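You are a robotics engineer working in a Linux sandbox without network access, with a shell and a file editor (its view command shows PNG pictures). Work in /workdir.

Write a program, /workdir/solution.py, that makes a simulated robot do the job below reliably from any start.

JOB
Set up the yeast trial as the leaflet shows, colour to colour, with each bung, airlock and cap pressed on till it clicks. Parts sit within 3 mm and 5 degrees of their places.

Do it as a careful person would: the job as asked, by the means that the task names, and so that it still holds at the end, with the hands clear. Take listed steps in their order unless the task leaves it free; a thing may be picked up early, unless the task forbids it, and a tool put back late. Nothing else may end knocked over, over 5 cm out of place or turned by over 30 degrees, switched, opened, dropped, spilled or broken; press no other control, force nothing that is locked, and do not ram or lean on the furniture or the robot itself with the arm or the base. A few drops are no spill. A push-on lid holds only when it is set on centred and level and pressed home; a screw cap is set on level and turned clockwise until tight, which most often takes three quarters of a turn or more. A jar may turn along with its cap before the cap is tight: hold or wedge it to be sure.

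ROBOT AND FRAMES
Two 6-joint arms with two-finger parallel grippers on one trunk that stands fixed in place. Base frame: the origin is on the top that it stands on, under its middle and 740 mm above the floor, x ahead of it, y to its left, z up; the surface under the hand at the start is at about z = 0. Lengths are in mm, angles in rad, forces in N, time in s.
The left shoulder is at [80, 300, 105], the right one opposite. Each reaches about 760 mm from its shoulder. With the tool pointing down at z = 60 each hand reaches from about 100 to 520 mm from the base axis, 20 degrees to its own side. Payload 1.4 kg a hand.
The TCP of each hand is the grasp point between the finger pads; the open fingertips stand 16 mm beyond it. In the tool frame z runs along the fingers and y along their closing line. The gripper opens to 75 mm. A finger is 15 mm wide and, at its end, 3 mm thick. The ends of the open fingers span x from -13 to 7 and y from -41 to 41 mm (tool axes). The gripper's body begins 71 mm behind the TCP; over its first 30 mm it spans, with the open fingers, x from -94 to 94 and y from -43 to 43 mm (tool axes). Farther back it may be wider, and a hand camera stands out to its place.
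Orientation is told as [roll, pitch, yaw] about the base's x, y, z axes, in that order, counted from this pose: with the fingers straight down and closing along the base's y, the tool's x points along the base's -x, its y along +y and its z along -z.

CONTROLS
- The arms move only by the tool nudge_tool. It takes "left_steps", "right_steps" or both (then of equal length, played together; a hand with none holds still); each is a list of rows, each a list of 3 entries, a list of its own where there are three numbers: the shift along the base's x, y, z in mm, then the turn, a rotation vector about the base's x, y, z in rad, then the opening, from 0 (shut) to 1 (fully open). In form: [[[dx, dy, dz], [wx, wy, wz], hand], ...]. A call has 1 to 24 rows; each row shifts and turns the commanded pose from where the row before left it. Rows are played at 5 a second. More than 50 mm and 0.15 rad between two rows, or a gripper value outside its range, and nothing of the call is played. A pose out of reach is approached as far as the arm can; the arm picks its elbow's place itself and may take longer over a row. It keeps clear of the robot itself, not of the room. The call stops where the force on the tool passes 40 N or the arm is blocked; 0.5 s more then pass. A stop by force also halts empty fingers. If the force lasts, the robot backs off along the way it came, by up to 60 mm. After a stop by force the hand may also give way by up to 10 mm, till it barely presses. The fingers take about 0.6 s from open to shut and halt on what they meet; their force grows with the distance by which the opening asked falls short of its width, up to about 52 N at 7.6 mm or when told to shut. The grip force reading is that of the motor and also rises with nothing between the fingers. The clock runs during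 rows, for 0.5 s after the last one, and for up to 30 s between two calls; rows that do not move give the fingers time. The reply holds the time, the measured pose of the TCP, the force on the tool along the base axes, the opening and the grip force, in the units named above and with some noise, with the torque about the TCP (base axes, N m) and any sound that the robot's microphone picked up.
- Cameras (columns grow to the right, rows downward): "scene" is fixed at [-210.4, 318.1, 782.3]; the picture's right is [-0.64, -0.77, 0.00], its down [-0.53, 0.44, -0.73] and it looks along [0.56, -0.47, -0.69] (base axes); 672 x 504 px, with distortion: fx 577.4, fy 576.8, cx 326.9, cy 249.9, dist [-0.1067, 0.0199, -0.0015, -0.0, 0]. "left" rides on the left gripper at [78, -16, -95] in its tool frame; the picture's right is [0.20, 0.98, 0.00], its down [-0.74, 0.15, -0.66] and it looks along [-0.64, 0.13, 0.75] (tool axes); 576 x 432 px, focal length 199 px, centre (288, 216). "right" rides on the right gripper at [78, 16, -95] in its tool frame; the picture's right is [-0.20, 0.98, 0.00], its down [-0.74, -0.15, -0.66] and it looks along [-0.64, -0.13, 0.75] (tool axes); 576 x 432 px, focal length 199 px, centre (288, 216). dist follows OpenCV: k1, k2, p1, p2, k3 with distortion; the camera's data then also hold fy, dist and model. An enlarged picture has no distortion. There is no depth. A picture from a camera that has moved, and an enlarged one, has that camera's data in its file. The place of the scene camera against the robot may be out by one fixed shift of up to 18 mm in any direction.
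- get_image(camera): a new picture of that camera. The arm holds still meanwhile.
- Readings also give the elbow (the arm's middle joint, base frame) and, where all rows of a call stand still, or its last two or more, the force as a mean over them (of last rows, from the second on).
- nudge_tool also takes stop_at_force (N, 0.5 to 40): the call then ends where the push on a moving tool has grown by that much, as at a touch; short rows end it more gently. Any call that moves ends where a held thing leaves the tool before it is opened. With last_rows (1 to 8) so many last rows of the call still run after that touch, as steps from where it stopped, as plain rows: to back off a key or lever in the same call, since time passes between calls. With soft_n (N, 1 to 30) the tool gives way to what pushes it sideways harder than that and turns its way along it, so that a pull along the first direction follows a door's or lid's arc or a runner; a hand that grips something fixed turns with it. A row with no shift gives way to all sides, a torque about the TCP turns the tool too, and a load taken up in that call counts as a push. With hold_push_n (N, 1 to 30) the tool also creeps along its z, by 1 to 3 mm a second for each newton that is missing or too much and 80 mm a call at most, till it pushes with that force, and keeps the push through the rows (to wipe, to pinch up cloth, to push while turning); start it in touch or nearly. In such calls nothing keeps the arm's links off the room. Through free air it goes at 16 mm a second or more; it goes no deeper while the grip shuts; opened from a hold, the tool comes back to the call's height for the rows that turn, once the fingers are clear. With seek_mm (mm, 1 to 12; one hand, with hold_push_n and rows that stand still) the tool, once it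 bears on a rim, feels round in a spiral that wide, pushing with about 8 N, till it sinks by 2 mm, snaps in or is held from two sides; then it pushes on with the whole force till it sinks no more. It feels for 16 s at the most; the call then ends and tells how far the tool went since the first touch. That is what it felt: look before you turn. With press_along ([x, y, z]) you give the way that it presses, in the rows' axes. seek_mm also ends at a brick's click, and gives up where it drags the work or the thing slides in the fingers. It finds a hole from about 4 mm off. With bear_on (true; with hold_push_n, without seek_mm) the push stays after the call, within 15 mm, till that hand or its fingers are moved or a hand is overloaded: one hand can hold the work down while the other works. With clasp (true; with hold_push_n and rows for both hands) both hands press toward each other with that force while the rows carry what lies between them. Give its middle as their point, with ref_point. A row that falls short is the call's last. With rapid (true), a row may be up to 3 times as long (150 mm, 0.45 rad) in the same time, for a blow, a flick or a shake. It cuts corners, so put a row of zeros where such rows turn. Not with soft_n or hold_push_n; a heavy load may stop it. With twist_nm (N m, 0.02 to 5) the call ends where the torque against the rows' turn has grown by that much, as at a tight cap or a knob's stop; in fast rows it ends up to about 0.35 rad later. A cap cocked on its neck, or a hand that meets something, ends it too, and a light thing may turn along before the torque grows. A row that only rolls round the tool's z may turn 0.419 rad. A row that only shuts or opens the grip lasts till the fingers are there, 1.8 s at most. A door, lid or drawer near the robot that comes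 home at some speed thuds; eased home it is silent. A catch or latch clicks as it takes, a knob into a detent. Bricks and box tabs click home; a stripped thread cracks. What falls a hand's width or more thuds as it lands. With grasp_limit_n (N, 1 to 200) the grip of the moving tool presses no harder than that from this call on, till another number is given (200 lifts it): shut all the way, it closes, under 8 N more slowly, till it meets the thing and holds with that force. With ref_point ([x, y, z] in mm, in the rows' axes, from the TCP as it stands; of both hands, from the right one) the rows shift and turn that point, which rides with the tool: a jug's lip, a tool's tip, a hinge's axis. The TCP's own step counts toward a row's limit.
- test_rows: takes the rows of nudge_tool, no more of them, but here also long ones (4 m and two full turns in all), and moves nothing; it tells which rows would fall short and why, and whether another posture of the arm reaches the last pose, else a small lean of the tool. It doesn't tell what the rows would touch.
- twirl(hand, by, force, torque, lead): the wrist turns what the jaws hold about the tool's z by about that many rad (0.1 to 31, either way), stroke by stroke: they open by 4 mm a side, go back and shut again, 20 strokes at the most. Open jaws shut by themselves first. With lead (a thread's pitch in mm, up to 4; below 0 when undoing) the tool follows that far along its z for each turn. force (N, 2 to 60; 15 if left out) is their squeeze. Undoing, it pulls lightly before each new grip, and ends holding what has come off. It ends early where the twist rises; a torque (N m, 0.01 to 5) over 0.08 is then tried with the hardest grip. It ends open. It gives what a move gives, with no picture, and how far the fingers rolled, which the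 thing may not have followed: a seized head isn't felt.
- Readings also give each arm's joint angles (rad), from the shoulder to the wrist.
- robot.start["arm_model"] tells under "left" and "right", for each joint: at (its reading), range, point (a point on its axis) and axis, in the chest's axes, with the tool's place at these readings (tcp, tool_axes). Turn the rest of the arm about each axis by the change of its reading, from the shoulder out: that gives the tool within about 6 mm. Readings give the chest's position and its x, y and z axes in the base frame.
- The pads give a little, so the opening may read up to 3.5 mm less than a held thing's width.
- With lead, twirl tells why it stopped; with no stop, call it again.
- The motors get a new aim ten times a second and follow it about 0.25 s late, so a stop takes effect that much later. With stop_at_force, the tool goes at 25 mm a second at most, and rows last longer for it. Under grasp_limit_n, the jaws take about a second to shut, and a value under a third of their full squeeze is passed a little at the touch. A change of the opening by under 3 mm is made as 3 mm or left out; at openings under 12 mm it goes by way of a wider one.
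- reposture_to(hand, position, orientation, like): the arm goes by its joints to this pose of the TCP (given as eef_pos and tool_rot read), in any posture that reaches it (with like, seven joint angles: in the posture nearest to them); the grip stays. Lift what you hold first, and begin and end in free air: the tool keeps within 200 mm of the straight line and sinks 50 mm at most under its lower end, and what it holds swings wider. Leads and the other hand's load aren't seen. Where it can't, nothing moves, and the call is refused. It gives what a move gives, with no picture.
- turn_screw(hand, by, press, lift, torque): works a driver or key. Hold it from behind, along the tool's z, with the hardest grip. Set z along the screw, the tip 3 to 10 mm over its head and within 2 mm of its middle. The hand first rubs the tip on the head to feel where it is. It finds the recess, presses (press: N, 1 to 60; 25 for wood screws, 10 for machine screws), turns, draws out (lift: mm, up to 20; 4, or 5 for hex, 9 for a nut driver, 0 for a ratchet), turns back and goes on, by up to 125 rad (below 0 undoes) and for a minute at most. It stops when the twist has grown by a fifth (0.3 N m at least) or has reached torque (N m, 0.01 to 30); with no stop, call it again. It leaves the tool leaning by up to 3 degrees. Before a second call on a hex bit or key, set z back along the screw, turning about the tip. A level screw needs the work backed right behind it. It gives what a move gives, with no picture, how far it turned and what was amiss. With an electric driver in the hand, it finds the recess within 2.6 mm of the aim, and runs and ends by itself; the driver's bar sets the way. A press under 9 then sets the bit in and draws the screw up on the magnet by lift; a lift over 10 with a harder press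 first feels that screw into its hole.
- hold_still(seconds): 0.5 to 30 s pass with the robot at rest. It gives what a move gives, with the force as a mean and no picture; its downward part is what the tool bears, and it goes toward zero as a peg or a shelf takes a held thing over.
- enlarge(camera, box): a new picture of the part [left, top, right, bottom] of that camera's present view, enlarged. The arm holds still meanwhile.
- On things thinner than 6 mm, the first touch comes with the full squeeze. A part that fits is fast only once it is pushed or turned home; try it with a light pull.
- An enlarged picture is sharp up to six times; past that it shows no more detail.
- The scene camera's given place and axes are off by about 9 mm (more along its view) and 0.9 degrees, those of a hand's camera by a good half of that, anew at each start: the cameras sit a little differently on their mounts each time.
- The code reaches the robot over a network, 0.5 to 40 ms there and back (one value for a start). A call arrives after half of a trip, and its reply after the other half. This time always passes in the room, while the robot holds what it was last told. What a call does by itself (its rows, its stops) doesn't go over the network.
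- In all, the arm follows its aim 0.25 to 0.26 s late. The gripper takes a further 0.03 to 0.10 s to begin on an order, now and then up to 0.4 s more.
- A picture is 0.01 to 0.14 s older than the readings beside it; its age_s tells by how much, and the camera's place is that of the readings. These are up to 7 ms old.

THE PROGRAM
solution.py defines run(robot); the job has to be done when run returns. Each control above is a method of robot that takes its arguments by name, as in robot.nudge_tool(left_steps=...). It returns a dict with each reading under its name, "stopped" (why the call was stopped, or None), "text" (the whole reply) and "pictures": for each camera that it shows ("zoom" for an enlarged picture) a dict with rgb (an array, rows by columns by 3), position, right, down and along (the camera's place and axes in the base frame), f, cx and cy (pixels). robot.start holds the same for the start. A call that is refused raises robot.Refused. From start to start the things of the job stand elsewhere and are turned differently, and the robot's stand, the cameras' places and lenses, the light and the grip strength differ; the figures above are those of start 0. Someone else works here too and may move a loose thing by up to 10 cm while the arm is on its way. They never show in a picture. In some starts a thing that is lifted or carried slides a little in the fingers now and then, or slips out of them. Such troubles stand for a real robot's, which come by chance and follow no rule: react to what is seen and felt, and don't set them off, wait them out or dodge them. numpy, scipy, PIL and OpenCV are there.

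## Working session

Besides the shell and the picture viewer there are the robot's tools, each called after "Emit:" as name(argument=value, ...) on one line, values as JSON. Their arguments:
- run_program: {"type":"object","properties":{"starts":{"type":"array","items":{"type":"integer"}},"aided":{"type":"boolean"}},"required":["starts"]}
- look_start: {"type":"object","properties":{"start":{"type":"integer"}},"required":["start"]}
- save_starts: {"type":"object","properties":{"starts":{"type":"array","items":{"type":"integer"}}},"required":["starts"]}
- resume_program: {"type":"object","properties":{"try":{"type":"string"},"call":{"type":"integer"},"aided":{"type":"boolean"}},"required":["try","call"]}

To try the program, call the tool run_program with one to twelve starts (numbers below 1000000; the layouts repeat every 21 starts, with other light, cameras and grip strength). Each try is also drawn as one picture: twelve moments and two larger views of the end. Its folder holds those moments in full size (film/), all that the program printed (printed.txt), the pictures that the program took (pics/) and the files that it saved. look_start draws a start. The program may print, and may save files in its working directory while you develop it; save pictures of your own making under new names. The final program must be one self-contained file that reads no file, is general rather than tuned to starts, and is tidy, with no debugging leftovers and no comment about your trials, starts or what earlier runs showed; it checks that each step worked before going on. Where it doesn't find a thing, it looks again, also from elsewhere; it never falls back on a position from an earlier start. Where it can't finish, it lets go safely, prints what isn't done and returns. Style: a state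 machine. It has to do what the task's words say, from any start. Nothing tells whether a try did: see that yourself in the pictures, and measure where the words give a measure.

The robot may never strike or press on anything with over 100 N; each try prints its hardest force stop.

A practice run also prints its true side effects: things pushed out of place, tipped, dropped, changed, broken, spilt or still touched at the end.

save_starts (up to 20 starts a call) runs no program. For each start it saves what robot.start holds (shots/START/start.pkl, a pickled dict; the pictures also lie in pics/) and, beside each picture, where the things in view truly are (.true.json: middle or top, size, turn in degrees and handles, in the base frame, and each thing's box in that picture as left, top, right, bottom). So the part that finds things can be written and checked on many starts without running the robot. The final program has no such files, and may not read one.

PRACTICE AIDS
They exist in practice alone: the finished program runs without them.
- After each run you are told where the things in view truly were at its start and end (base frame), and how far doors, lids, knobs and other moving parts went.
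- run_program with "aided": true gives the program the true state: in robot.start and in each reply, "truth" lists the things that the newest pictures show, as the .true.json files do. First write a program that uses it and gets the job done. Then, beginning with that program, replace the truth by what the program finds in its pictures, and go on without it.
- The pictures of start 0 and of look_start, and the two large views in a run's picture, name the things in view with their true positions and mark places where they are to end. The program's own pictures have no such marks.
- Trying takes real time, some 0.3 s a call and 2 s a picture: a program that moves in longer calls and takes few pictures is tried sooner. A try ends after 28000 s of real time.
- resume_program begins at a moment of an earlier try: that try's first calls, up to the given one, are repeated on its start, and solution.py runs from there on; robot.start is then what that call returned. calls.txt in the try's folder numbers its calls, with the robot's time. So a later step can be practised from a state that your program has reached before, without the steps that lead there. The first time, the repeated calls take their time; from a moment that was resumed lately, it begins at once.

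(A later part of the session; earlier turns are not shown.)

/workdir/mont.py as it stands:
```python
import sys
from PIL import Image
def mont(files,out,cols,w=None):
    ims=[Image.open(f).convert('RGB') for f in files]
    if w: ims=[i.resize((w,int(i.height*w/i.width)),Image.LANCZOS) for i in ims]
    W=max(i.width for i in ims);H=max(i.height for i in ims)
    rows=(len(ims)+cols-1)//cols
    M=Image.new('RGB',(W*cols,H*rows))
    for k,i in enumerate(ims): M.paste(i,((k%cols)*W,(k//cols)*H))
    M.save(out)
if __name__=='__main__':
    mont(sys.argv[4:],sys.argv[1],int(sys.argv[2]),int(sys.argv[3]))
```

View /workdir/tmp/a.png

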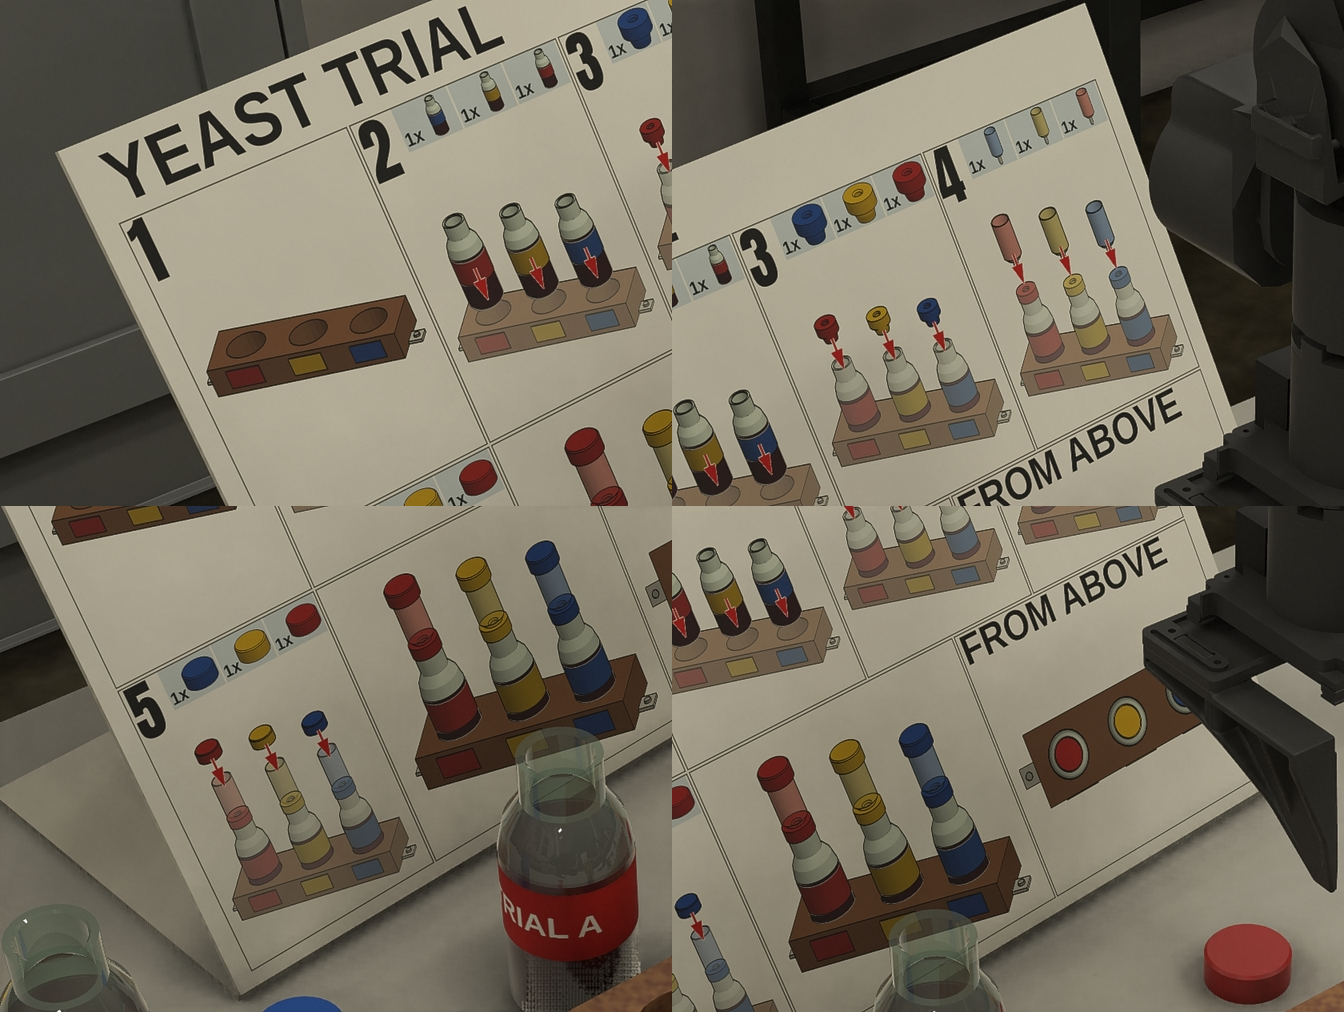

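View /workdir/tmp/b.png

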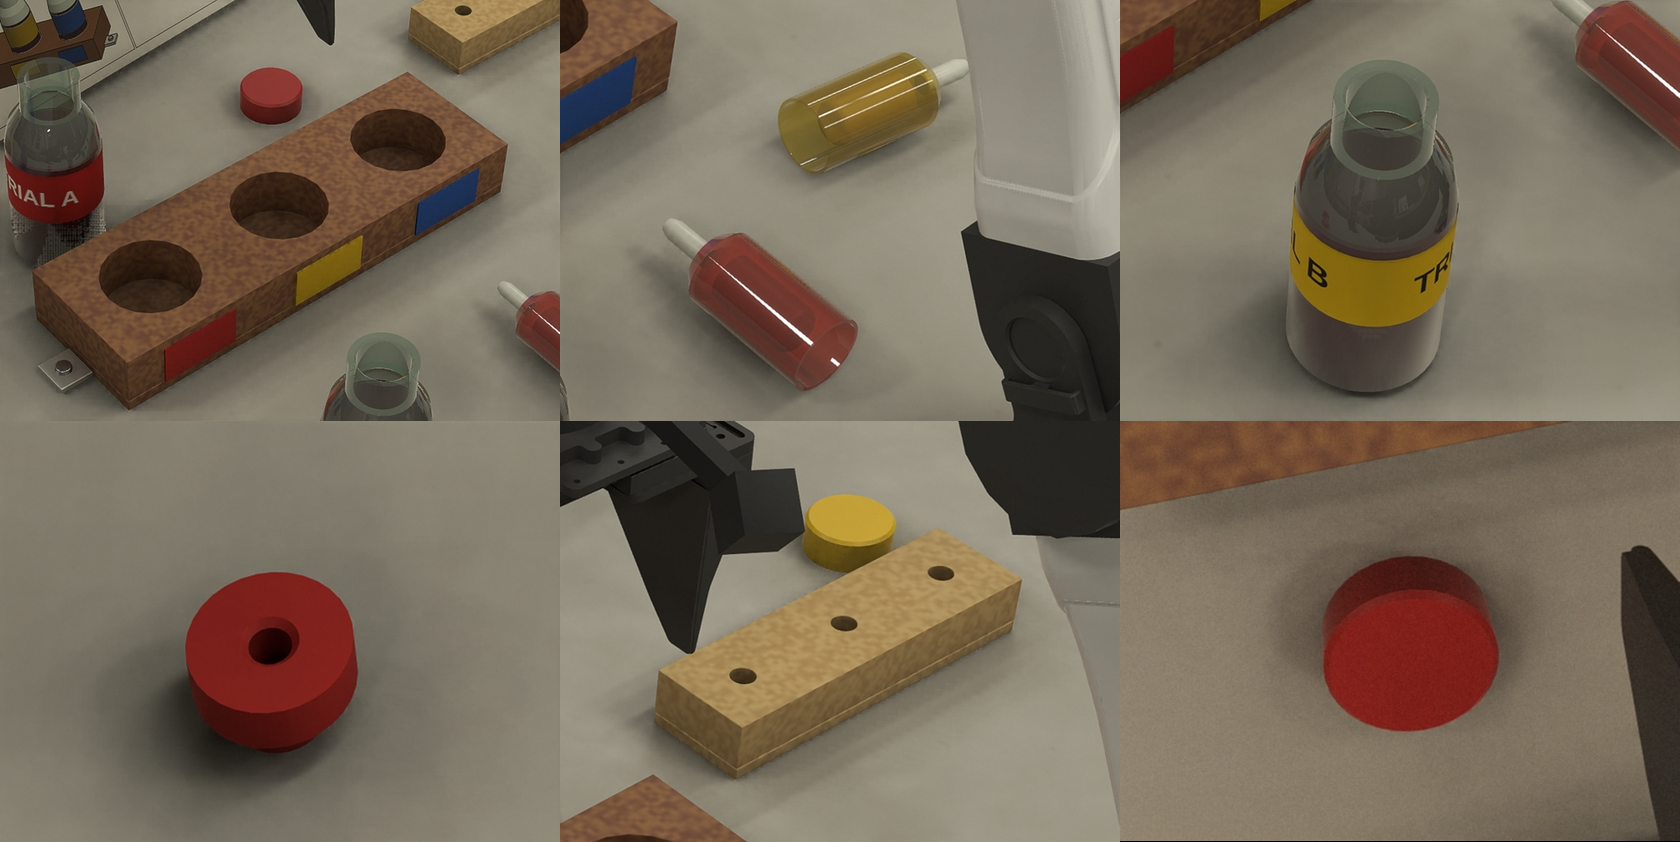

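```bash
cd /workdir; python3 mont.py tmp/a.png 3 0 shots/{1,2,3,4,5,6}/pics/000_scene.png; python3 mont.py tmp/b.png 3 0 shots/{7,8,9,10,11,12}/pics/000_scene.png;  python3 mont.py tmp/c.png 3 0 shots/{13,14,15,16,17,18,19}/pics/000_scene.png
python3 - <<'E'
import json,pickle
for s in range(20):
    T={}
    for c in ['scene','left','right']:
        for t in json.load(open(f'shots/{s}/pics/000_{c}.true.json'))['things']: T[t['name']]=t
    st=pickle.load(open(f'shots/{s}/start.pkl','rb'))
    print('START',s,st['left_eef_pos'],st['right_eef_pos'],st['chest position'],st['pictures']['scene']['position'],st['pictures']['scene']['along'],st['pictures']['scene']['f'], st['pictures']['left']['f'])
    print('   '+'; '.join(f"{n.replace('trial ','').replace('dust ','')} {[int(x) for x in t['centre']]} {t['yaw']:.0f}/{t['tilt']}" for n,t in sorted(T.items(),key=lambda x:x[0].split()[-1])))
E
```

```text
START 0 [399.5, 296.3, 130.1] [400.0, -296.7, 130.8] [-0.0, 0.1, 105.2] [-210.4  318.1  782.3] [ 0.5564 -0.4665 -0.6876] 577.4 199.1
   red airlock [212, -272, 17] -2/90; yellow airlock [251, -398, 17] -98/90; blue airlock [125, -527, 17] -154/90; red bottle [459, -103, 64] -155/0; yellow bottle [185, -106, 64] 137/0; blue bottle [488, 103, 64] 128/0; red bung [247, 100, 14] 168/0; yellow bung [656, 113, 14] -74/0; blue bung [485, 15, 14] -36/0; red cap [480, -287, 8] -167/0; yellow cap [516, -564, 8] 90/0; leaflet [657, -184, 133] -84/0; airlock stand [450, -490, 14] -90/0
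START 1 [399.9, 296.2, 130.1] [399.7, -296.9, 130.6] [-0.2, 0.0, 105.0] [-487.2  964.1 1384.9] [ 0.4762 -0.4968 -0.7255] 628.7 199.1
   red airlock [379, -209, 17] -94/90; yellow airlock [226, -321, 17] 173/90; blue airlock [372, -285, 17] -60/90; red bottle [516, 386, 64] -146/0; yellow bottle [497, 33, 64] -107/0; blue bottle [170, 42, 64] 61/0; red bung [423, 197, 14] -18/0; yellow bung [320, 320, 14] 117/0; blue bung [241, 343, 14] 56/0; red cap [217, -69, 8] 32/0; yellow cap [492, -137, 8] -133/0; blue cap [578, -441, 8] -72/0; leaflet [650, -23, 133] -90/0; airlock stand [450, -290, 14] -90/0
START 2 [399.9, 297.0, 121.9] [399.2, -297.1, 130.7] [-0.0, 0.1, 104.9] [-222.9  612.7  724.7] [ 0.4974 -0.6231 -0.6036] 628.7 199.1
   red airlock [196, -400, 17] -99/90; yellow airlock [517, -249, 17] -86/90; blue airlock [489, -135, 17] 29/90; red bottle [456, -10, 64] -45/0; yellow bottle [250, -185, 64] 119/0; blue bottle [214, -46, 64] 63/0; red bung [326, 342, 14] -154/0; yellow bung [151, 36, 14] 180/0; blue bung [456, 152, 14] -135/0; red cap [574, -419, 8] 177/0; yellow cap [341, -312, 8] 80/0; blue cap [317, -436, 8] 72/0; leaflet [676, -121, 133] -90/0; airlock stand [450, -390, 14] -90/0
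START 3 [399.7, 296.9, 123.5] [399.6, -296.9, 130.8] [-0.2, 0.0, 105.0] [-448.   654.4  810.4] [ 0.6457 -0.5592 -0.5199] 628.7 199.1
   red airlock [326, -544, 17] -5/90; yellow airlock [239, -278, 17] -39/90; blue airlock [457, -283, 17] 110/90; red bottle [417, 229, 64] 53/0; yellow bottle [455, 90, 64] -70/0; blue bottle [488, -45, 64] -136/0; red bung [379, 82, 14] -85/0; yellow bung [279, 16, 14] 68/0; blue bung [267, 104, 14] 108/0; yellow cap [263, -128, 8] 2/0; blue cap [501, -165, 8] -131/0; leaflet [658, -305, 133] -87/0; airlock stand [450, -490, 14] -90/0
START 4 [399.6, 296.2, 130.1] [399.4, -297.0, 130.8] [-0.0, 0.1, 105.1] [ -516.2 -1184.4  1226.8] [ 0.4884  0.5684 -0.6621] 628.7 199.1
   red airlock [358, -511, 17] -36/90; yellow airlock [264, -406, 17] -106/90; blue airlock [482, -318, 17] -34/90; red bottle [473, 71, 64] 106/0; blue bottle [587, 127, 64] 90/0; red bung [280, 86, 14] -132/0; yellow bung [260, -303, 14] -50/0; blue bung [507, -153, 14] 39/0; red cap [592, -502, 8] 40/0; yellow cap [380, -407, 8] -58/0; blue cap [218, -608, 8] 121/0; leaflet [674, -200, 133] -90/0; airlock stand [450, -490, 14] -90/0
START 5 [399.4, 296.7, 120.5] [269.1, -461.9, 130.7] [-0.1, -0.0, 105.0] [-136.7  373.1  791.9] [ 0.5305 -0.472  -0.7041] 628.7 199.1
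   red airlock [382, -431, 17] -131/90; yellow airlock [266, -626, 17] 3/90; blue airlock [239, -410, 17] 16/90; red bottle [242, 81, 64] -156/0; yellow bottle [276, -174, 64] -104/0; blue bottle [494, -267, 64] 122/0; red bung [506, -44, 14] -30/0; yellow bung [532, 193, 14] 109/0; blue bung [414, 66, 14] 160/0; red cap [306, -539, 8] -110/0; yellow cap [543, -469, 8] 6/0; blue cap [194, -213, 8] -83/0; airlock stand [450, -490, 14] -90/0
START 6 [399.6, 299.4, 116.1] [399.6, -297.3, 130.6] [0.1, 0.1, 105.0] [-933.4 1049.8 1570.1] [ 0.5717 -0.5098 -0.6428] 628.7 199.1
   red airlock [472, -157, 17] -73/90; yellow airlock [476, -230, 17] 132/90; blue airlock [349, -634, 17] -65/90; red bottle [380, 233, 64] -47/0; yellow bottle [489, -40, 64] 38/0; blue bottle [285, -210, 64] -128/0; red bung [293, 156, 14] -103/0; yellow bung [268, 53, 14] -156/0; blue bung [168, 24, 14] 111/0; red cap [443, -360, 8] -112/0; yellow cap [509, -306, 8] -106/0; blue cap [300, -445, 8] -63/0; leaflet [666, -93, 133] -85/0; airlock stand [450, -490, 14] -90/0
START 7 [399.7, 296.8, 127.4] [399.9, -297.1, 130.3] [-0.1, -0.2, 104.9] [ -373.6 -1133.6  1439.8] [ 0.4068  0.5341 -0.7411] 628.7 199.1
   red airlock [224, -328, 17] -113/90; yellow airlock [161, -453, 17] -104/90; blue airlock [360, -480, 17] -128/90; red bottle [283, 92, 64] -55/0; yellow bottle [577, 169, 64] -106/0; blue bottle [478, -13, 64] -9/0; red bung [583, 81, 14] -158/0; yellow bung [255, -175, 14] 75/0; blue bung [422, 110, 14] 40/0; red cap [498, -630, 8] 2/0; yellow cap [269, -365, 8] 69/0; blue cap [534, -504, 8] 139/0; leaflet [671, -238, 133] -89/0; airlock stand [450, -490, 14] -90/0
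START 8 [388.7, 218.5, 130.8] [399.3, -297.3, 130.5] [0.0, 0.1, 105.0] [ 905.9 -549.8  834.9] [-0.4953  0.5077 -0.705 ] 549.4 199.1
   red airlock [498, 200, 17] 139/90; yellow airlock [716, -58, 17] 124/90; blue airlock [415, -131, 17] -22/90; red bottle [164, 26, 64] -115/0; yellow bottle [-3, 165, 64] -108/0; blue bottle [357, -39, 64] 169/0; blue bung [333, 226, 14] 130/0; red cap [755, 243, 8] -24/0; yellow cap [473, -41, 8] -65/0; blue cap [572, -34, 8] -148/0; leaflet [403, 374, 133] 1/0; airlock stand [690, 150, 14] 0/0
START 9 [399.9, 296.5, 131.2] [399.3, -297.0, 130.7] [-0.1, -0.1, 105.1] [-403.2  -76.8  684.8] [ 0.7653 -0.0238 -0.6433] 609.0 199.1
   red airlock [469, -102, 17] 123/90; yellow airlock [282, -446, 17] 62/90; blue airlock [442, -161, 17] -24/90; red bottle [381, -60, 64] 131/0; yellow bottle [182, 54, 64] 79/0; blue bottle [286, 25, 64] -83/0; red bung [312, 190, 14] 150/0; yellow bung [62, 93, 14] 122/0; blue bung [225, -174, 14] 109/0; red cap [366, -349, 8] 132/0; yellow cap [270, -269, 8] 25/0; blue cap [561, -507, 8] -105/0; leaflet [550, 27, 133] -48/0; airlock stand [594, -311, 14] -45/0
START 10 [399.5, 296.8, 128.8] [248.7, -483.2, 131.6] [0.1, -0.0, 105.0] [-199.1  330.2  751.1] [ 0.5694 -0.488  -0.6615] 628.7 199.1
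   red airlock [302, -344, 17] 115/90; yellow airlock [397, -663, 17] 85/90; blue airlock [536, -469, 17] -107/90; red bottle [491, -70, 64] -23/0; yellow bottle [407, 65, 64] 142/0; blue bottle [209, -161, 64] -105/0; red bung [363, 197, 14] 11/0; yellow bung [511, -150, 14] 45/0; blue bung [484, 60, 14] 14/0; red cap [309, -559, 8] 111/0; yellow cap [201, -243, 8] 40/0; blue cap [165, -376, 8] 36/0; airlock stand [450, -490, 14] -90/0
START 11 [308.8, 296.4, 129.8] [399.5, -296.4, 130.5] [-0.0, -0.1, 104.8] [-382.2   22.  1190.4] [ 0.5504 -0.1383 -0.8234] 628.7 199.1
   red airlock [491, -28, 17] 167/90; yellow airlock [563, -135, 17] 111/90; blue airlock [757, -342, 17] -155/90; red bottle [411, 103, 64] -49/0; yellow bottle [214, -253, 64] -119/0; blue bottle [276, 204, 64] 60/0; red bung [136, 6, 14] -28/0; yellow bung [388, -290, 14] -139/0; blue bung [194, 138, 14] 139/0; red cap [285, -198, 8] 100/0; yellow cap [607, -67, 8] -158/0; blue cap [605, -311, 8] 84/0; leaflet [618, 123, 133] -45/0; airlock stand [665, -240, 14] -45/0
START 12 [399.8, 297.1, 134.1] [399.2, -297.0, 130.5] [-0.0, -0.1, 105.0] [-180.8 -775.7  800.1] [ 0.4763  0.5267 -0.7041] 574.3 199.1
   red airlock [343, -649, 17] 17/90; yellow airlock [365, -438, 17] 46/90; blue airlock [173, -524, 17] -59/90; red bottle [331, 31, 64] -38/0; yellow bottle [480, -86, 64] 168/0; blue bottle [304, 136, 64] -135/0; red bung [254, -40, 14] 5/0; yellow bung [251, -356, 14] 16/0; blue bung [190, 57, 14] 60/0; red cap [471, -287, 8] -90/0; yellow cap [532, -444, 8] -54/0; blue cap [460, -348, 8] -10/0; leaflet [650, -168, 133] -91/0; airlock stand [450, -490, 14] -90/0
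START 13 [399.3, 296.8, 130.6] [399.0, -297.0, 130.9] [-0.0, 0.2, 105.0] [  469.  -1040.   1088.1] [-0.0623  0.7029 -0.7086] 628.7 199.1
   red airlock [738, -345, 17] 165/90; yellow airlock [453, -354, 17] 179/90; blue airlock [493, -54, 17] 131/90; red bottle [274, 360, 64] 97/0; yellow bottle [60, 112, 64] -94/0; blue bottle [366, 48, 64] 70/0; red bung [192, -11, 14] -117/0; yellow bung [331, -168, 14] 4/0; blue bung [376, 253, 14] -95/0; red cap [615, -350, 8] -160/0; yellow cap [389, -283, 8] -166/0; blue cap [258, -263, 8] 22/0; leaflet [650, 28, 133] -53/0; airlock stand [665, -240, 14] -45/0
START 14 [399.5, 296.3, 129.9] [399.6, -296.4, 130.3] [-0.0, -0.1, 105.2] [-284.5  340.9  660.6] [ 0.657  -0.5045 -0.5602] 628.7 199.1
   red airlock [517, -496, 17] 91/90; yellow airlock [203, -571, 17] 147/90; blue airlock [228, -286, 17] 118/90; red bottle [296, -161, 64] 119/0; yellow bottle [655, 77, 64] 174/0; blue bottle [534, 64, 64] 16/0; red bung [249, 87, 14] -175/0; yellow bung [368, 51, 14] -174/0; blue bung [391, 172, 14] 131/0; red cap [383, -691, 8] -47/0; yellow cap [111, -434, 8] -124/0; blue cap [492, -248, 8] 13/0; leaflet [657, -204, 133] -85/0; airlock stand [450, -490, 14] -90/0
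START 15 [399.7, 296.3, 123.9] [256.6, -476.1, 131.0] [-0.0, 0.0, 104.9] [-348.4  542.2  996. ] [ 0.507  -0.5062 -0.6977] 628.7 199.1
   red airlock [286, -535, 17] -96/90; yellow airlock [315, -423, 17] 96/90; blue airlock [522, -439, 17] 101/90; red bottle [382, 121, 64] 53/0; yellow bottle [499, 16, 64] -35/0; blue bottle [90, 95, 64] -171/0; red bung [485, -84, 14] 169/0; yellow bung [250, 108, 14] -163/0; blue bung [241, 3, 14] -45/0; red cap [522, -316, 8] -24/0; yellow cap [170, -329, 8] -2/0; blue cap [510, -230, 8] 176/0; airlock stand [450, -490, 14] -90/0
START 16 [399.3, 296.2, 117.8] [399.9, -296.9, 130.6] [-0.1, -0.2, 104.9] [-223.  -720.8 1239.2] [ 0.3926  0.4172 -0.8197] 628.7 199.1
   red airlock [511, -320, 17] 72/90; yellow airlock [487, -196, 17] -9/90; blue airlock [531, -478, 17] 88/90; red bottle [342, 35, 64] 129/0; yellow bottle [495, -104, 64] -126/0; blue bottle [399, 141, 64] -30/0; red bung [231, -128, 14] -173/0; yellow bung [214, 76, 14] -39/0; blue bung [531, 21, 14] -149/0; red cap [317, -533, 8] 109/0; yellow cap [590, -504, 8] 94/0; blue cap [302, -207, 8] 63/0; leaflet [674, -200, 133] -90/0; airlock stand [450, -490, 14] -90/0
START 17 [399.4, 296.4, 120.7] [399.2, -296.4, 130.8] [0.0, 0.0, 105.0] [-356.3  347.   757.4] [ 0.588  -0.4474 -0.6739] 575.6 199.1
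   red airlock [280, -604, 17] -176/90; yellow airlock [253, -433, 17] -41/90; blue airlock [435, -264, 17] 62/90; red bottle [131, -61, 64] 109/0; yellow bottle [579, 97, 64] 177/0; blue bottle [368, 166, 64] -6/0; red bung [232, 38, 14] 144/0; yellow bung [367, 36, 14] -126/0; blue bung [79, 133, 14] 152/0; red cap [383, -652, 8] -35/0; yellow cap [153, -538, 8] -28/0; blue cap [197, -175, 8] -37/0; leaflet [629, -173, 133] -89/0; airlock stand [400, -490, 14] -90/0
START 18 [399.0, 296.0, 131.3] [399.5, -296.9, 130.7] [-0.0, 0.0, 105.1] [-131.4 -178.6 1446.1] [ 0.3185  0.0059 -0.9479] 628.7 199.1
   red airlock [345, -417, 17] -128/90; yellow airlock [375, -283, 40] 16/47; blue airlock [401, -637, 17] -16/90; red bottle [127, -14, 64] -71/0; yellow bottle [476, -152, 64] 176/0; blue bottle [143, -203, 64] 121/0; red bung [213, 74, 14] 80/0; yellow bung [226, -192, 14] 17/0; blue bung [594, -4, 14] 172/0; red cap [156, -597, 8] -176/0; yellow cap [238, -600, 8] 96/0; leaflet [623, -280, 133] -90/0; airlock stand [450, -490, 14] -90/0
START 19 [295.2, 375.0, 134.4] [399.6, -296.9, 130.5] [0.0, 0.0, 104.9] [-244.6   83.   895. ] [ 0.544  -0.0933 -0.8339] 533.5 199.1
   red airlock [556, -289, 17] 136/90; yellow airlock [781, -328, 17] 6/90; blue airlock [391, -242, 17] 37/90; red bottle [174, -89, 64] -171/0; yellow bottle [248, 101, 64] -1/0; blue bottle [331, -146, 64] -176/0; red bung [240, 330, 14] -25/0; yellow bung [48, 87, 14] 145/0; blue bung [344, 74, 14] -144/0; red cap [704, -171, 8] -92/0; yellow cap [457, -404, 8] 53/0; blue cap [356, -375, 8] -8/0; leaflet [509, 120, 133] -42/0; airlock stand [665, -240, 14] -45/0
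```

View /workdir/tmp/a.png

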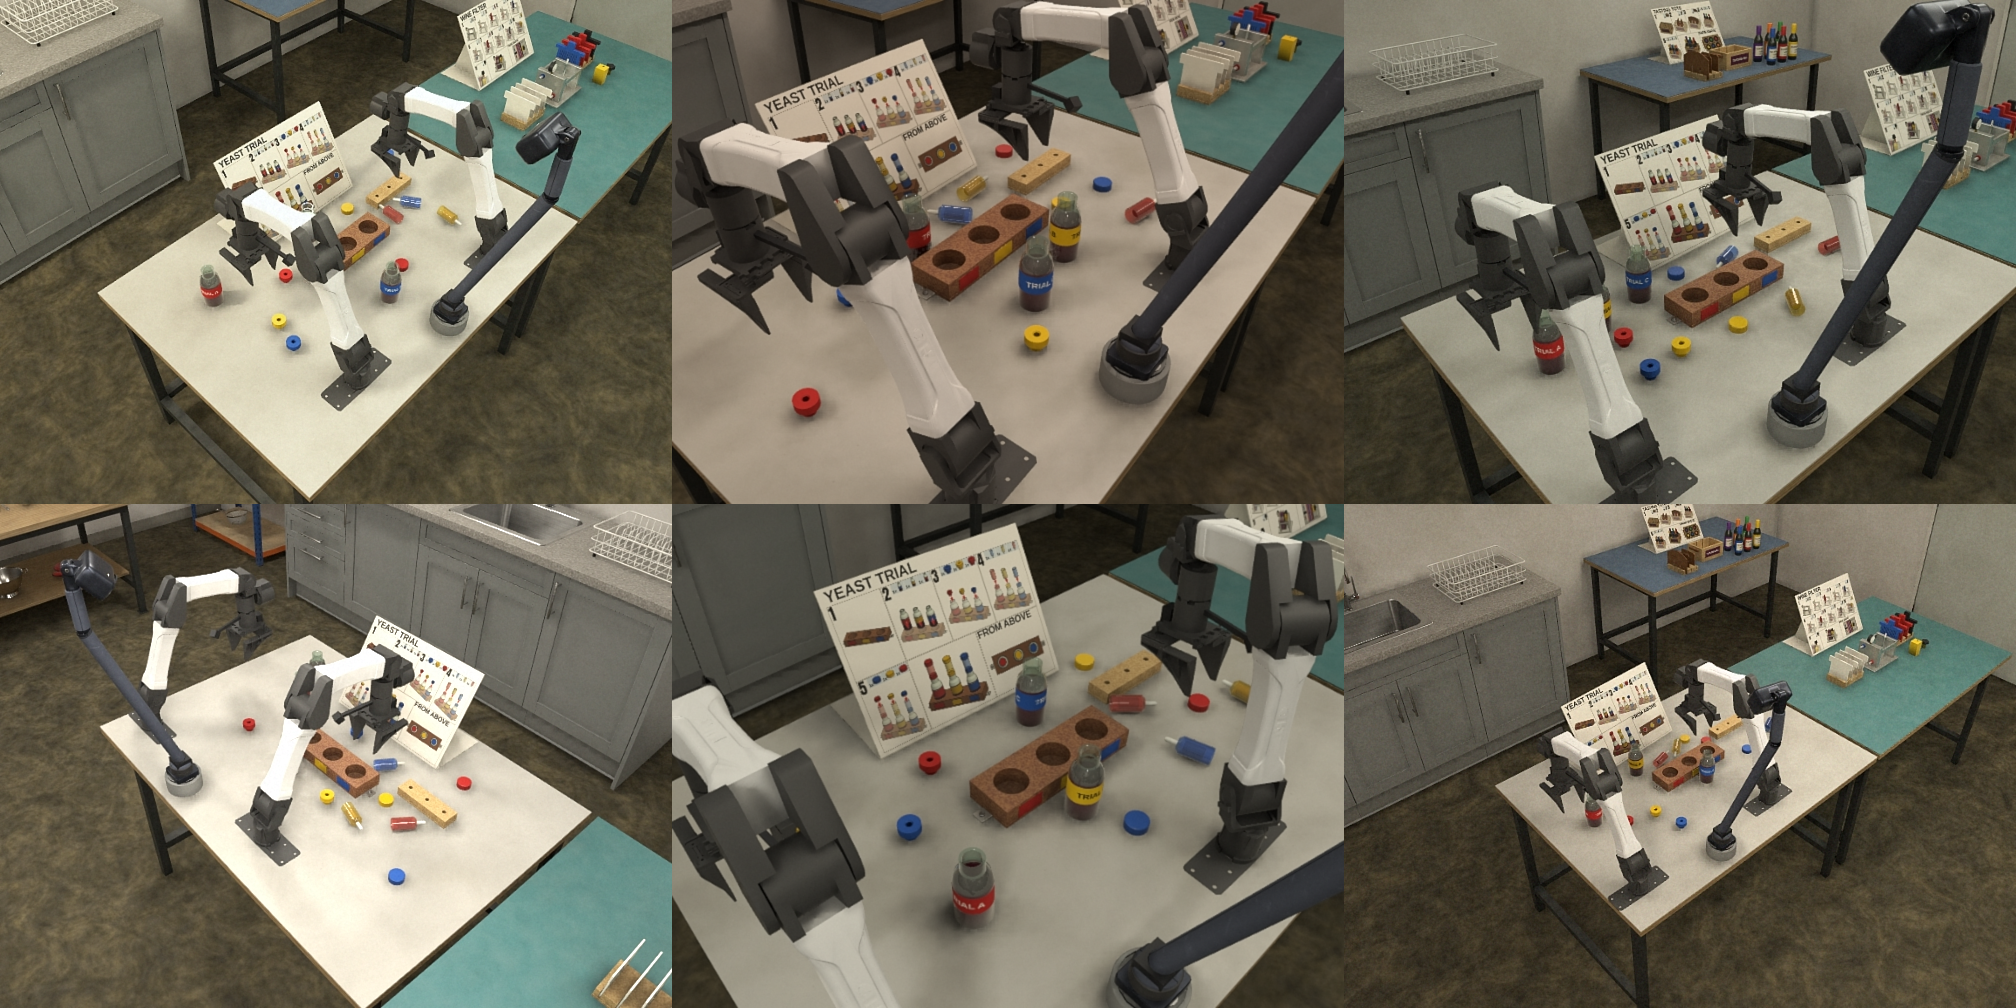

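View /workdir/tmp/b.png

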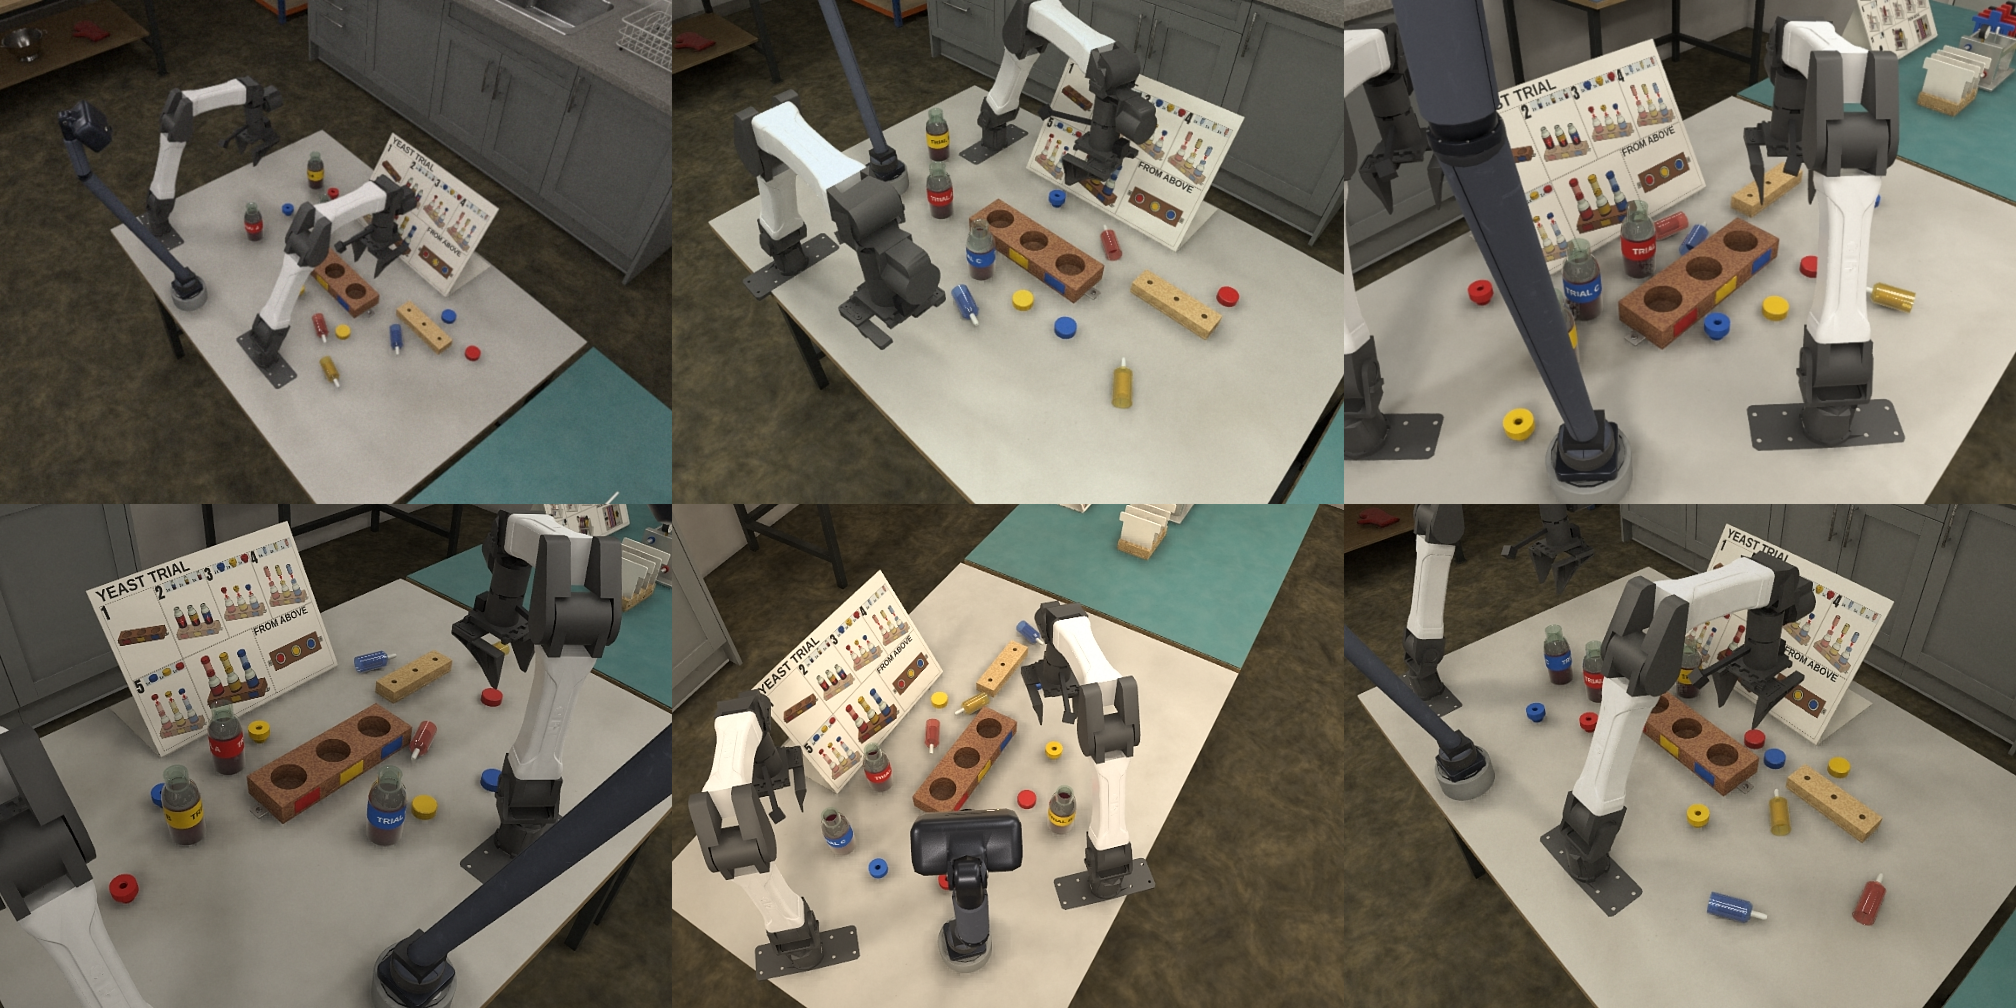

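View /workdir/tmp/c.png

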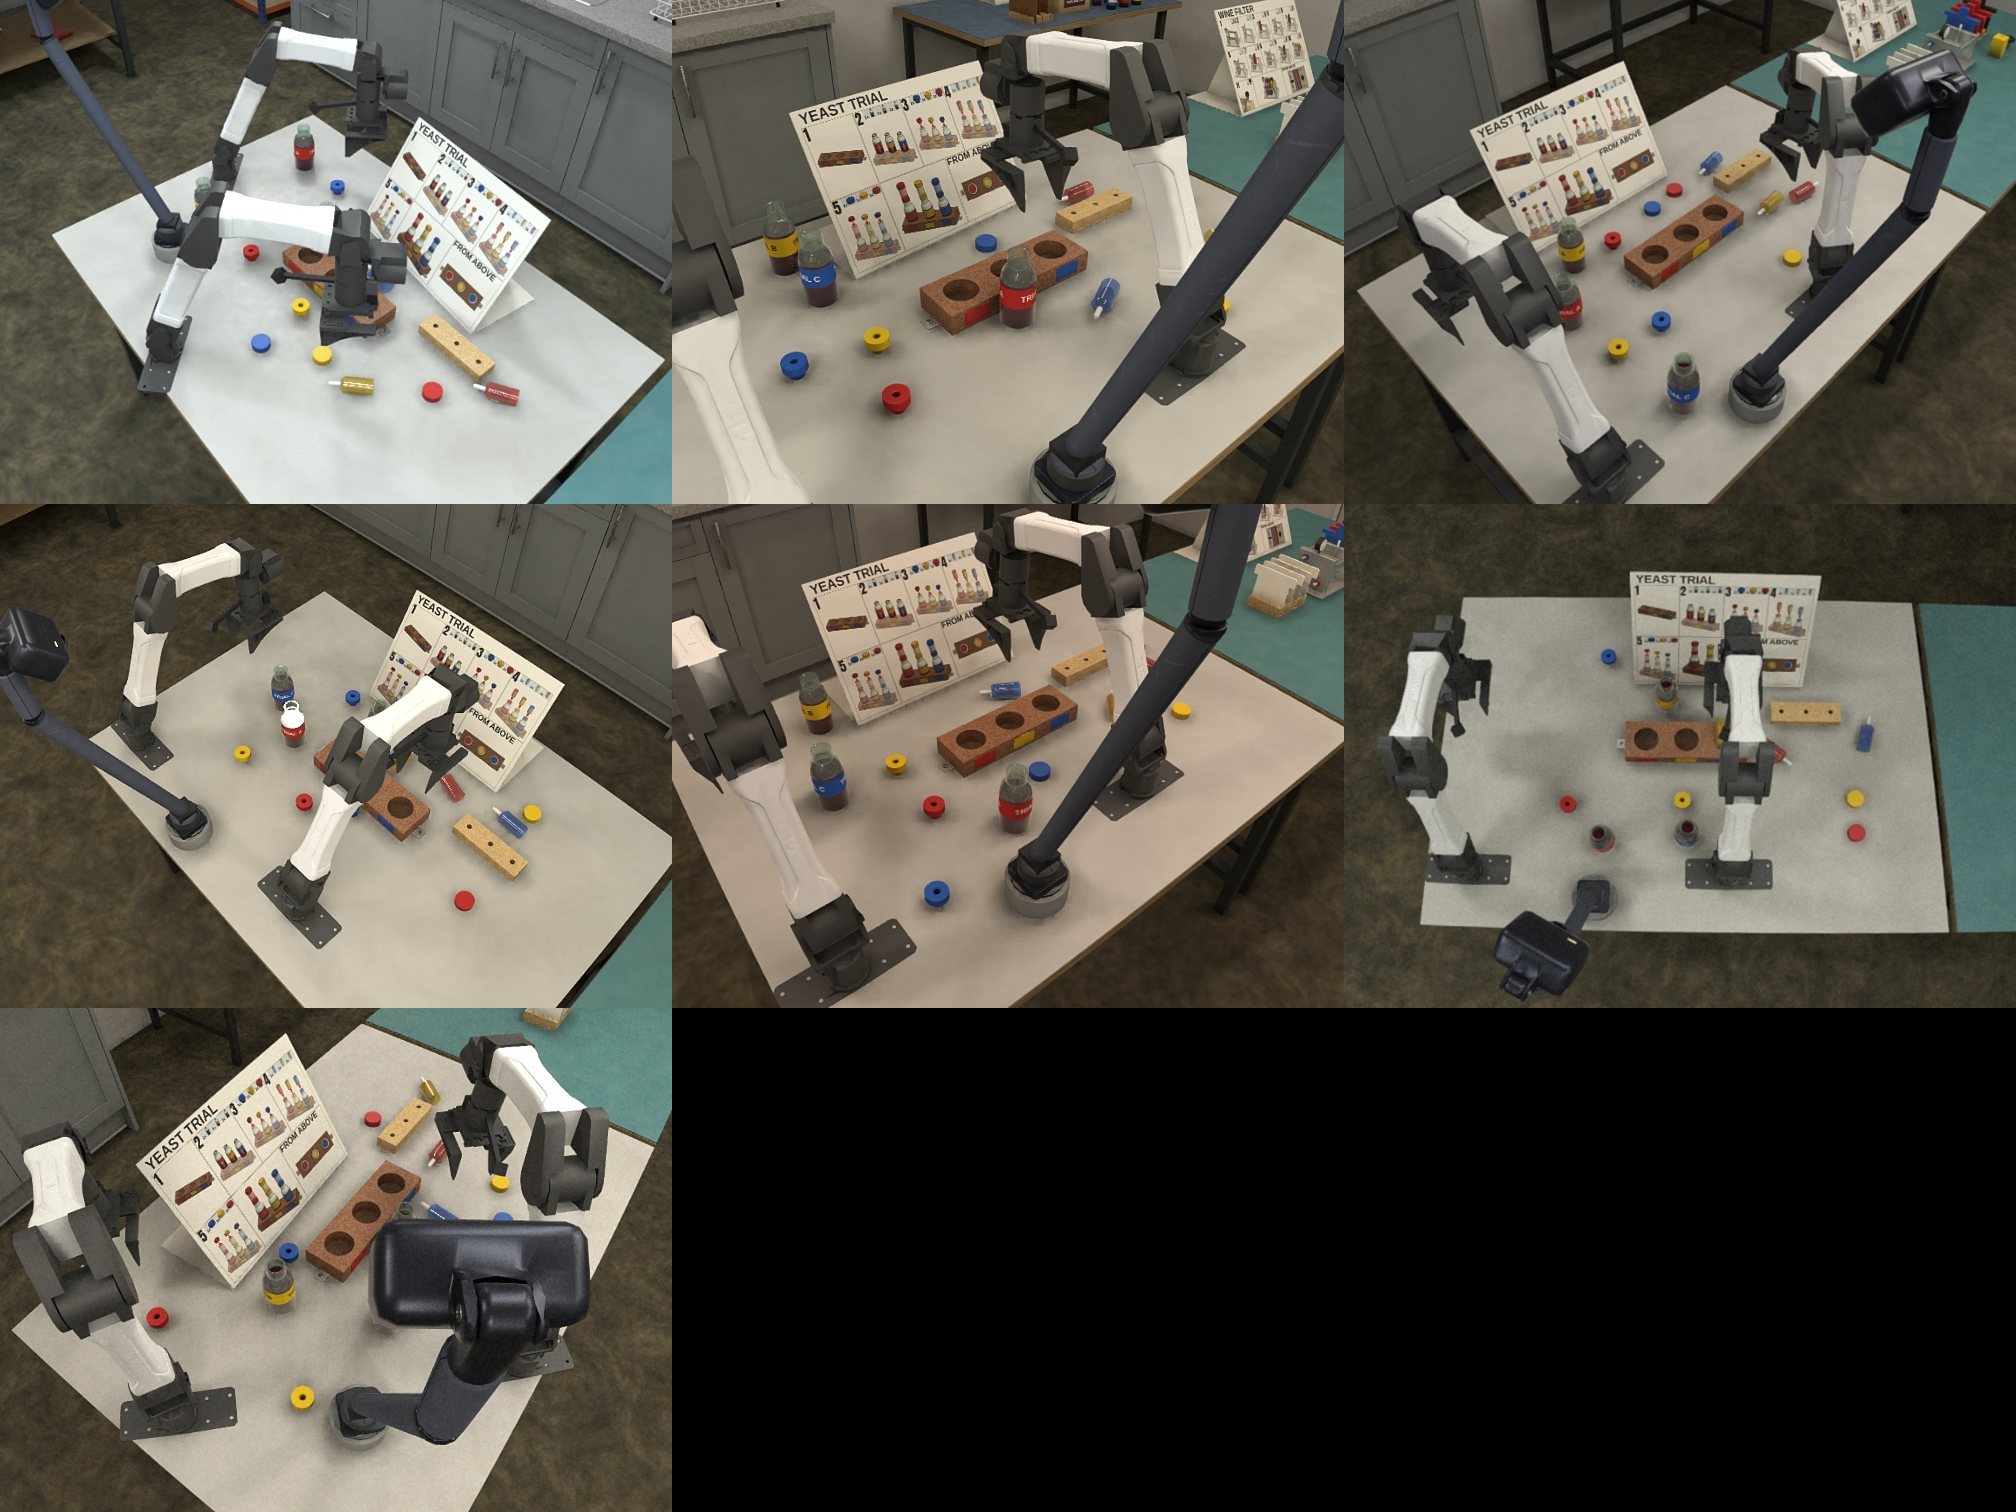

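```bash
cd /workdir; python3 - <<'E'
import json,pickle,numpy as np
np.set_printoptions(precision=4,suppress=True,linewidth=200)
for s in [0,5,8,11,19]:
    st=pickle.load(open(f'shots/{s}/start.pkl','rb'))
    print(s,st['left_tool_rot'],st['right_tool_rot'],st['left_joint angles'],st['right_joint angles'])
    print({k:v for k,v in st['pictures']['scene'].items() if k!='rgb'})
    print({k:v for k,v in st['pictures']['left'].items() if k!='rgb'})
st=pickle.load(open(f'shots/0/start.pkl','rb'))
print(st.keys())
import scipy,cv2; print(scipy.__version__,cv2.__version__,np.__version__)
E
which gcc g++ cc; python3 -c "import torch" ; python3 -c "import mujoco"; python3 -c "import matplotlib"; python3 -c "import sklearn"; free -g
```

```text
0 [-0.007, -0.007, 0.007] [0.007, -0.007, -0.007] [0.005, 0.433, 0.0, 1.276, 1.426, 1.564, 0.012] [0.003, 0.435, 0.0, 1.271, 1.429, 1.564, 0.012]
{'position': array([-210.4,  318.1,  782.3]), 'right': array([-0.6425, -0.7663,  0.    ]), 'down': array([-0.5269,  0.4418, -0.7261]), 'along': array([ 0.5564, -0.4665, -0.6876]), 'f': 577.4, 'cx': 326.9, 'cy': 249.9, 'fy': 576.8, 'dist': array([-0.1067,  0.0199, -0.0015, -0.    ,  0.    ]), 'model': 'radial', 'age_s': 0.08}
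{'position': array([321.5, 280.8, 224.5]), 'right': array([-0.2085,  0.978 , -0.0094]), 'down': array([0.7321, 0.1624, 0.6616]), 'along': array([ 0.6486,  0.131 , -0.7498]), 'f': 199.1, 'cx': 288.0, 'cy': 216.0, 'age_s': 0.031}
5 [-0.009, -0.007, 0.009] [0.0, 0.012, -0.008] [0.003, 0.429, 0.0, 1.318, 1.388, 1.562, 0.014] [-0.567, 0.117, 0.0, 1.682, 1.353, 1.578, -0.557]
{'position': array([-136.7,  373.1,  791.9]), 'right': array([-0.6648, -0.7471,  0.    ]), 'down': array([-0.526 ,  0.4681, -0.7101]), 'along': array([ 0.5305, -0.472 , -0.7041]), 'f': 628.7, 'cx': 326.9, 'cy': 249.9, 'fy': 628.1, 'dist': array([-0.1067,  0.0199, -0.0015, -0.    ,  0.    ]), 'model': 'radial', 'age_s': 0.067}
{'position': array([321.4, 280.2, 215.2]), 'right': array([-0.2134,  0.9769, -0.0103]), 'down': array([0.7304, 0.1666, 0.6624]), 'along': array([ 0.6488,  0.1337, -0.7491]), 'f': 199.1, 'cx': 288.0, 'cy': 216.0, 'age_s': 0.044}
8 [-0.011, -0.005, -0.008] [0.007, -0.005, -0.007] [0.213, 0.426, 0.0, 1.281, 1.428, 1.562, 0.204] [0.003, 0.435, 0.0, 1.272, 1.429, 1.564, 0.012]
{'position': array([ 905.9, -549.8,  834.9]), 'right': array([0.7158, 0.6983, 0.    ]), 'down': array([ 0.4923, -0.5046, -0.7092]), 'along': array([-0.4953,  0.5077, -0.705 ]), 'f': 549.4, 'cx': 326.9, 'cy': 249.9, 'fy': 548.8, 'dist': array([-0.1067,  0.0199, -0.0015, -0.    ,  0.    ]), 'model': 'radial', 'age_s': 0.06}
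{'position': array([310.2, 203.5, 225.6]), 'right': array([-0.1952,  0.9807, -0.0104]), 'down': array([0.737 , 0.1536, 0.6582]), 'along': array([ 0.6471,  0.1208, -0.7527]), 'f': 199.1, 'cx': 288.0, 'cy': 216.0, 'age_s': 0.016}
11 [-0.009, -0.007, 0.011] [0.009, -0.006, -0.009] [0.005, 0.072, 0.0, 1.731, 1.332, 1.562, 0.016] [0.005, 0.435, 0.0, 1.271, 1.429, 1.562, 0.014]
{'position': array([-382.2,   22. , 1190.4]), 'right': array([-0.2437, -0.9698,  0.    ]), 'down': array([-0.7985,  0.2007, -0.5675]), 'along': array([ 0.5504, -0.1383, -0.8234]), 'f': 628.7, 'cx': 326.9, 'cy': 249.9, 'fy': 628.1, 'dist': array([-0.1067,  0.0199, -0.0015, -0.    ,  0.    ]), 'model': 'radial', 'age_s': 0.034}
{'position': array([231.6, 281. , 221. ]), 'right': array([-0.212 ,  0.9772, -0.0115]), 'down': array([0.7324, 0.1667, 0.6602]), 'along': array([ 0.647 ,  0.1315, -0.751 ]), 'f': 199.1, 'cx': 288.0, 'cy': 216.0, 'age_s': 0.019}
19 [-0.009, -0.009, 0.009] [0.007, -0.007, -0.009] [-0.271, 0.058, 0.0, 1.728, 1.349, 1.56, -0.26] [0.003, 0.433, 0.0, 1.272, 1.428, 1.564, 0.012]
{'position': array([-244.6,   83. ,  895. ]), 'right': array([-0.169 , -0.9856,  0.    ]), 'down': array([-0.8219,  0.1409, -0.552 ]), 'along': array([ 0.544 , -0.0933, -0.8339]), 'f': 533.5, 'cx': 326.9, 'cy': 249.9, 'fy': 532.9, 'dist': array([-0.1067,  0.0199, -0.0015, -0.    ,  0.    ]), 'model': 'radial', 'age_s': 0.095}
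{'position': array([217. , 359.2, 229. ]), 'right': array([-0.2124,  0.9772, -0.0098]), 'down': array([0.7313, 0.1656, 0.6617]), 'along': array([ 0.6482,  0.1333, -0.7497]), 'f': 199.1, 'cx': 288.0, 'cy': 216.0, 'age_s': 0.025}
dict_keys(['stopped', 'text', 'time_s', 'left_eef_pos', 'left_tool_rot', 'left_ft_force', 'left_moment', 'left_grip_width', 'left_gripper_force', 'left_joint angles', 'left_elbow', 'right_eef_pos', 'right_tool_rot', 'right_ft_force', 'right_moment', 'right_grip_width', 'right_gripper_force', 'right_joint angles', 'right_elbow', 'chest position', 'chest axes', 'pictures', 'arm_model'])
1.16.1 4.12.0 2.3.5
               total        used        free      shared  buff/cache   available
Mem:               3           0           3           0           0           3
Swap:              0           0           0which: no gcc in (/usr/local/sbin:/usr/local/bin:/usr/sbin:/usr/bin:/sbin:/bin)
which: no g++ in (/usr/local/sbin:/usr/local/bin:/usr/sbin:/usr/bin:/sbin:/bin)
which: no cc in (/usr/local/sbin:/usr/local/bin:/usr/sbin:/usr/bin:/sbin:/bin)
Traceback (most recent call last):
  File "<string>", line 1, in <module>
    import torch
ModuleNotFoundError: No module named 'torch'
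Traceback (most recent call last):
  File "<string>", line 1, in <module>
    import matplotlib
ModuleNotFoundError: No module named 'matplotlib'
Traceback (most recent call last):
  File "<string>", line 1, in <module>
    import sklearn
ModuleNotFoundError: No module named 'sklearn'
```

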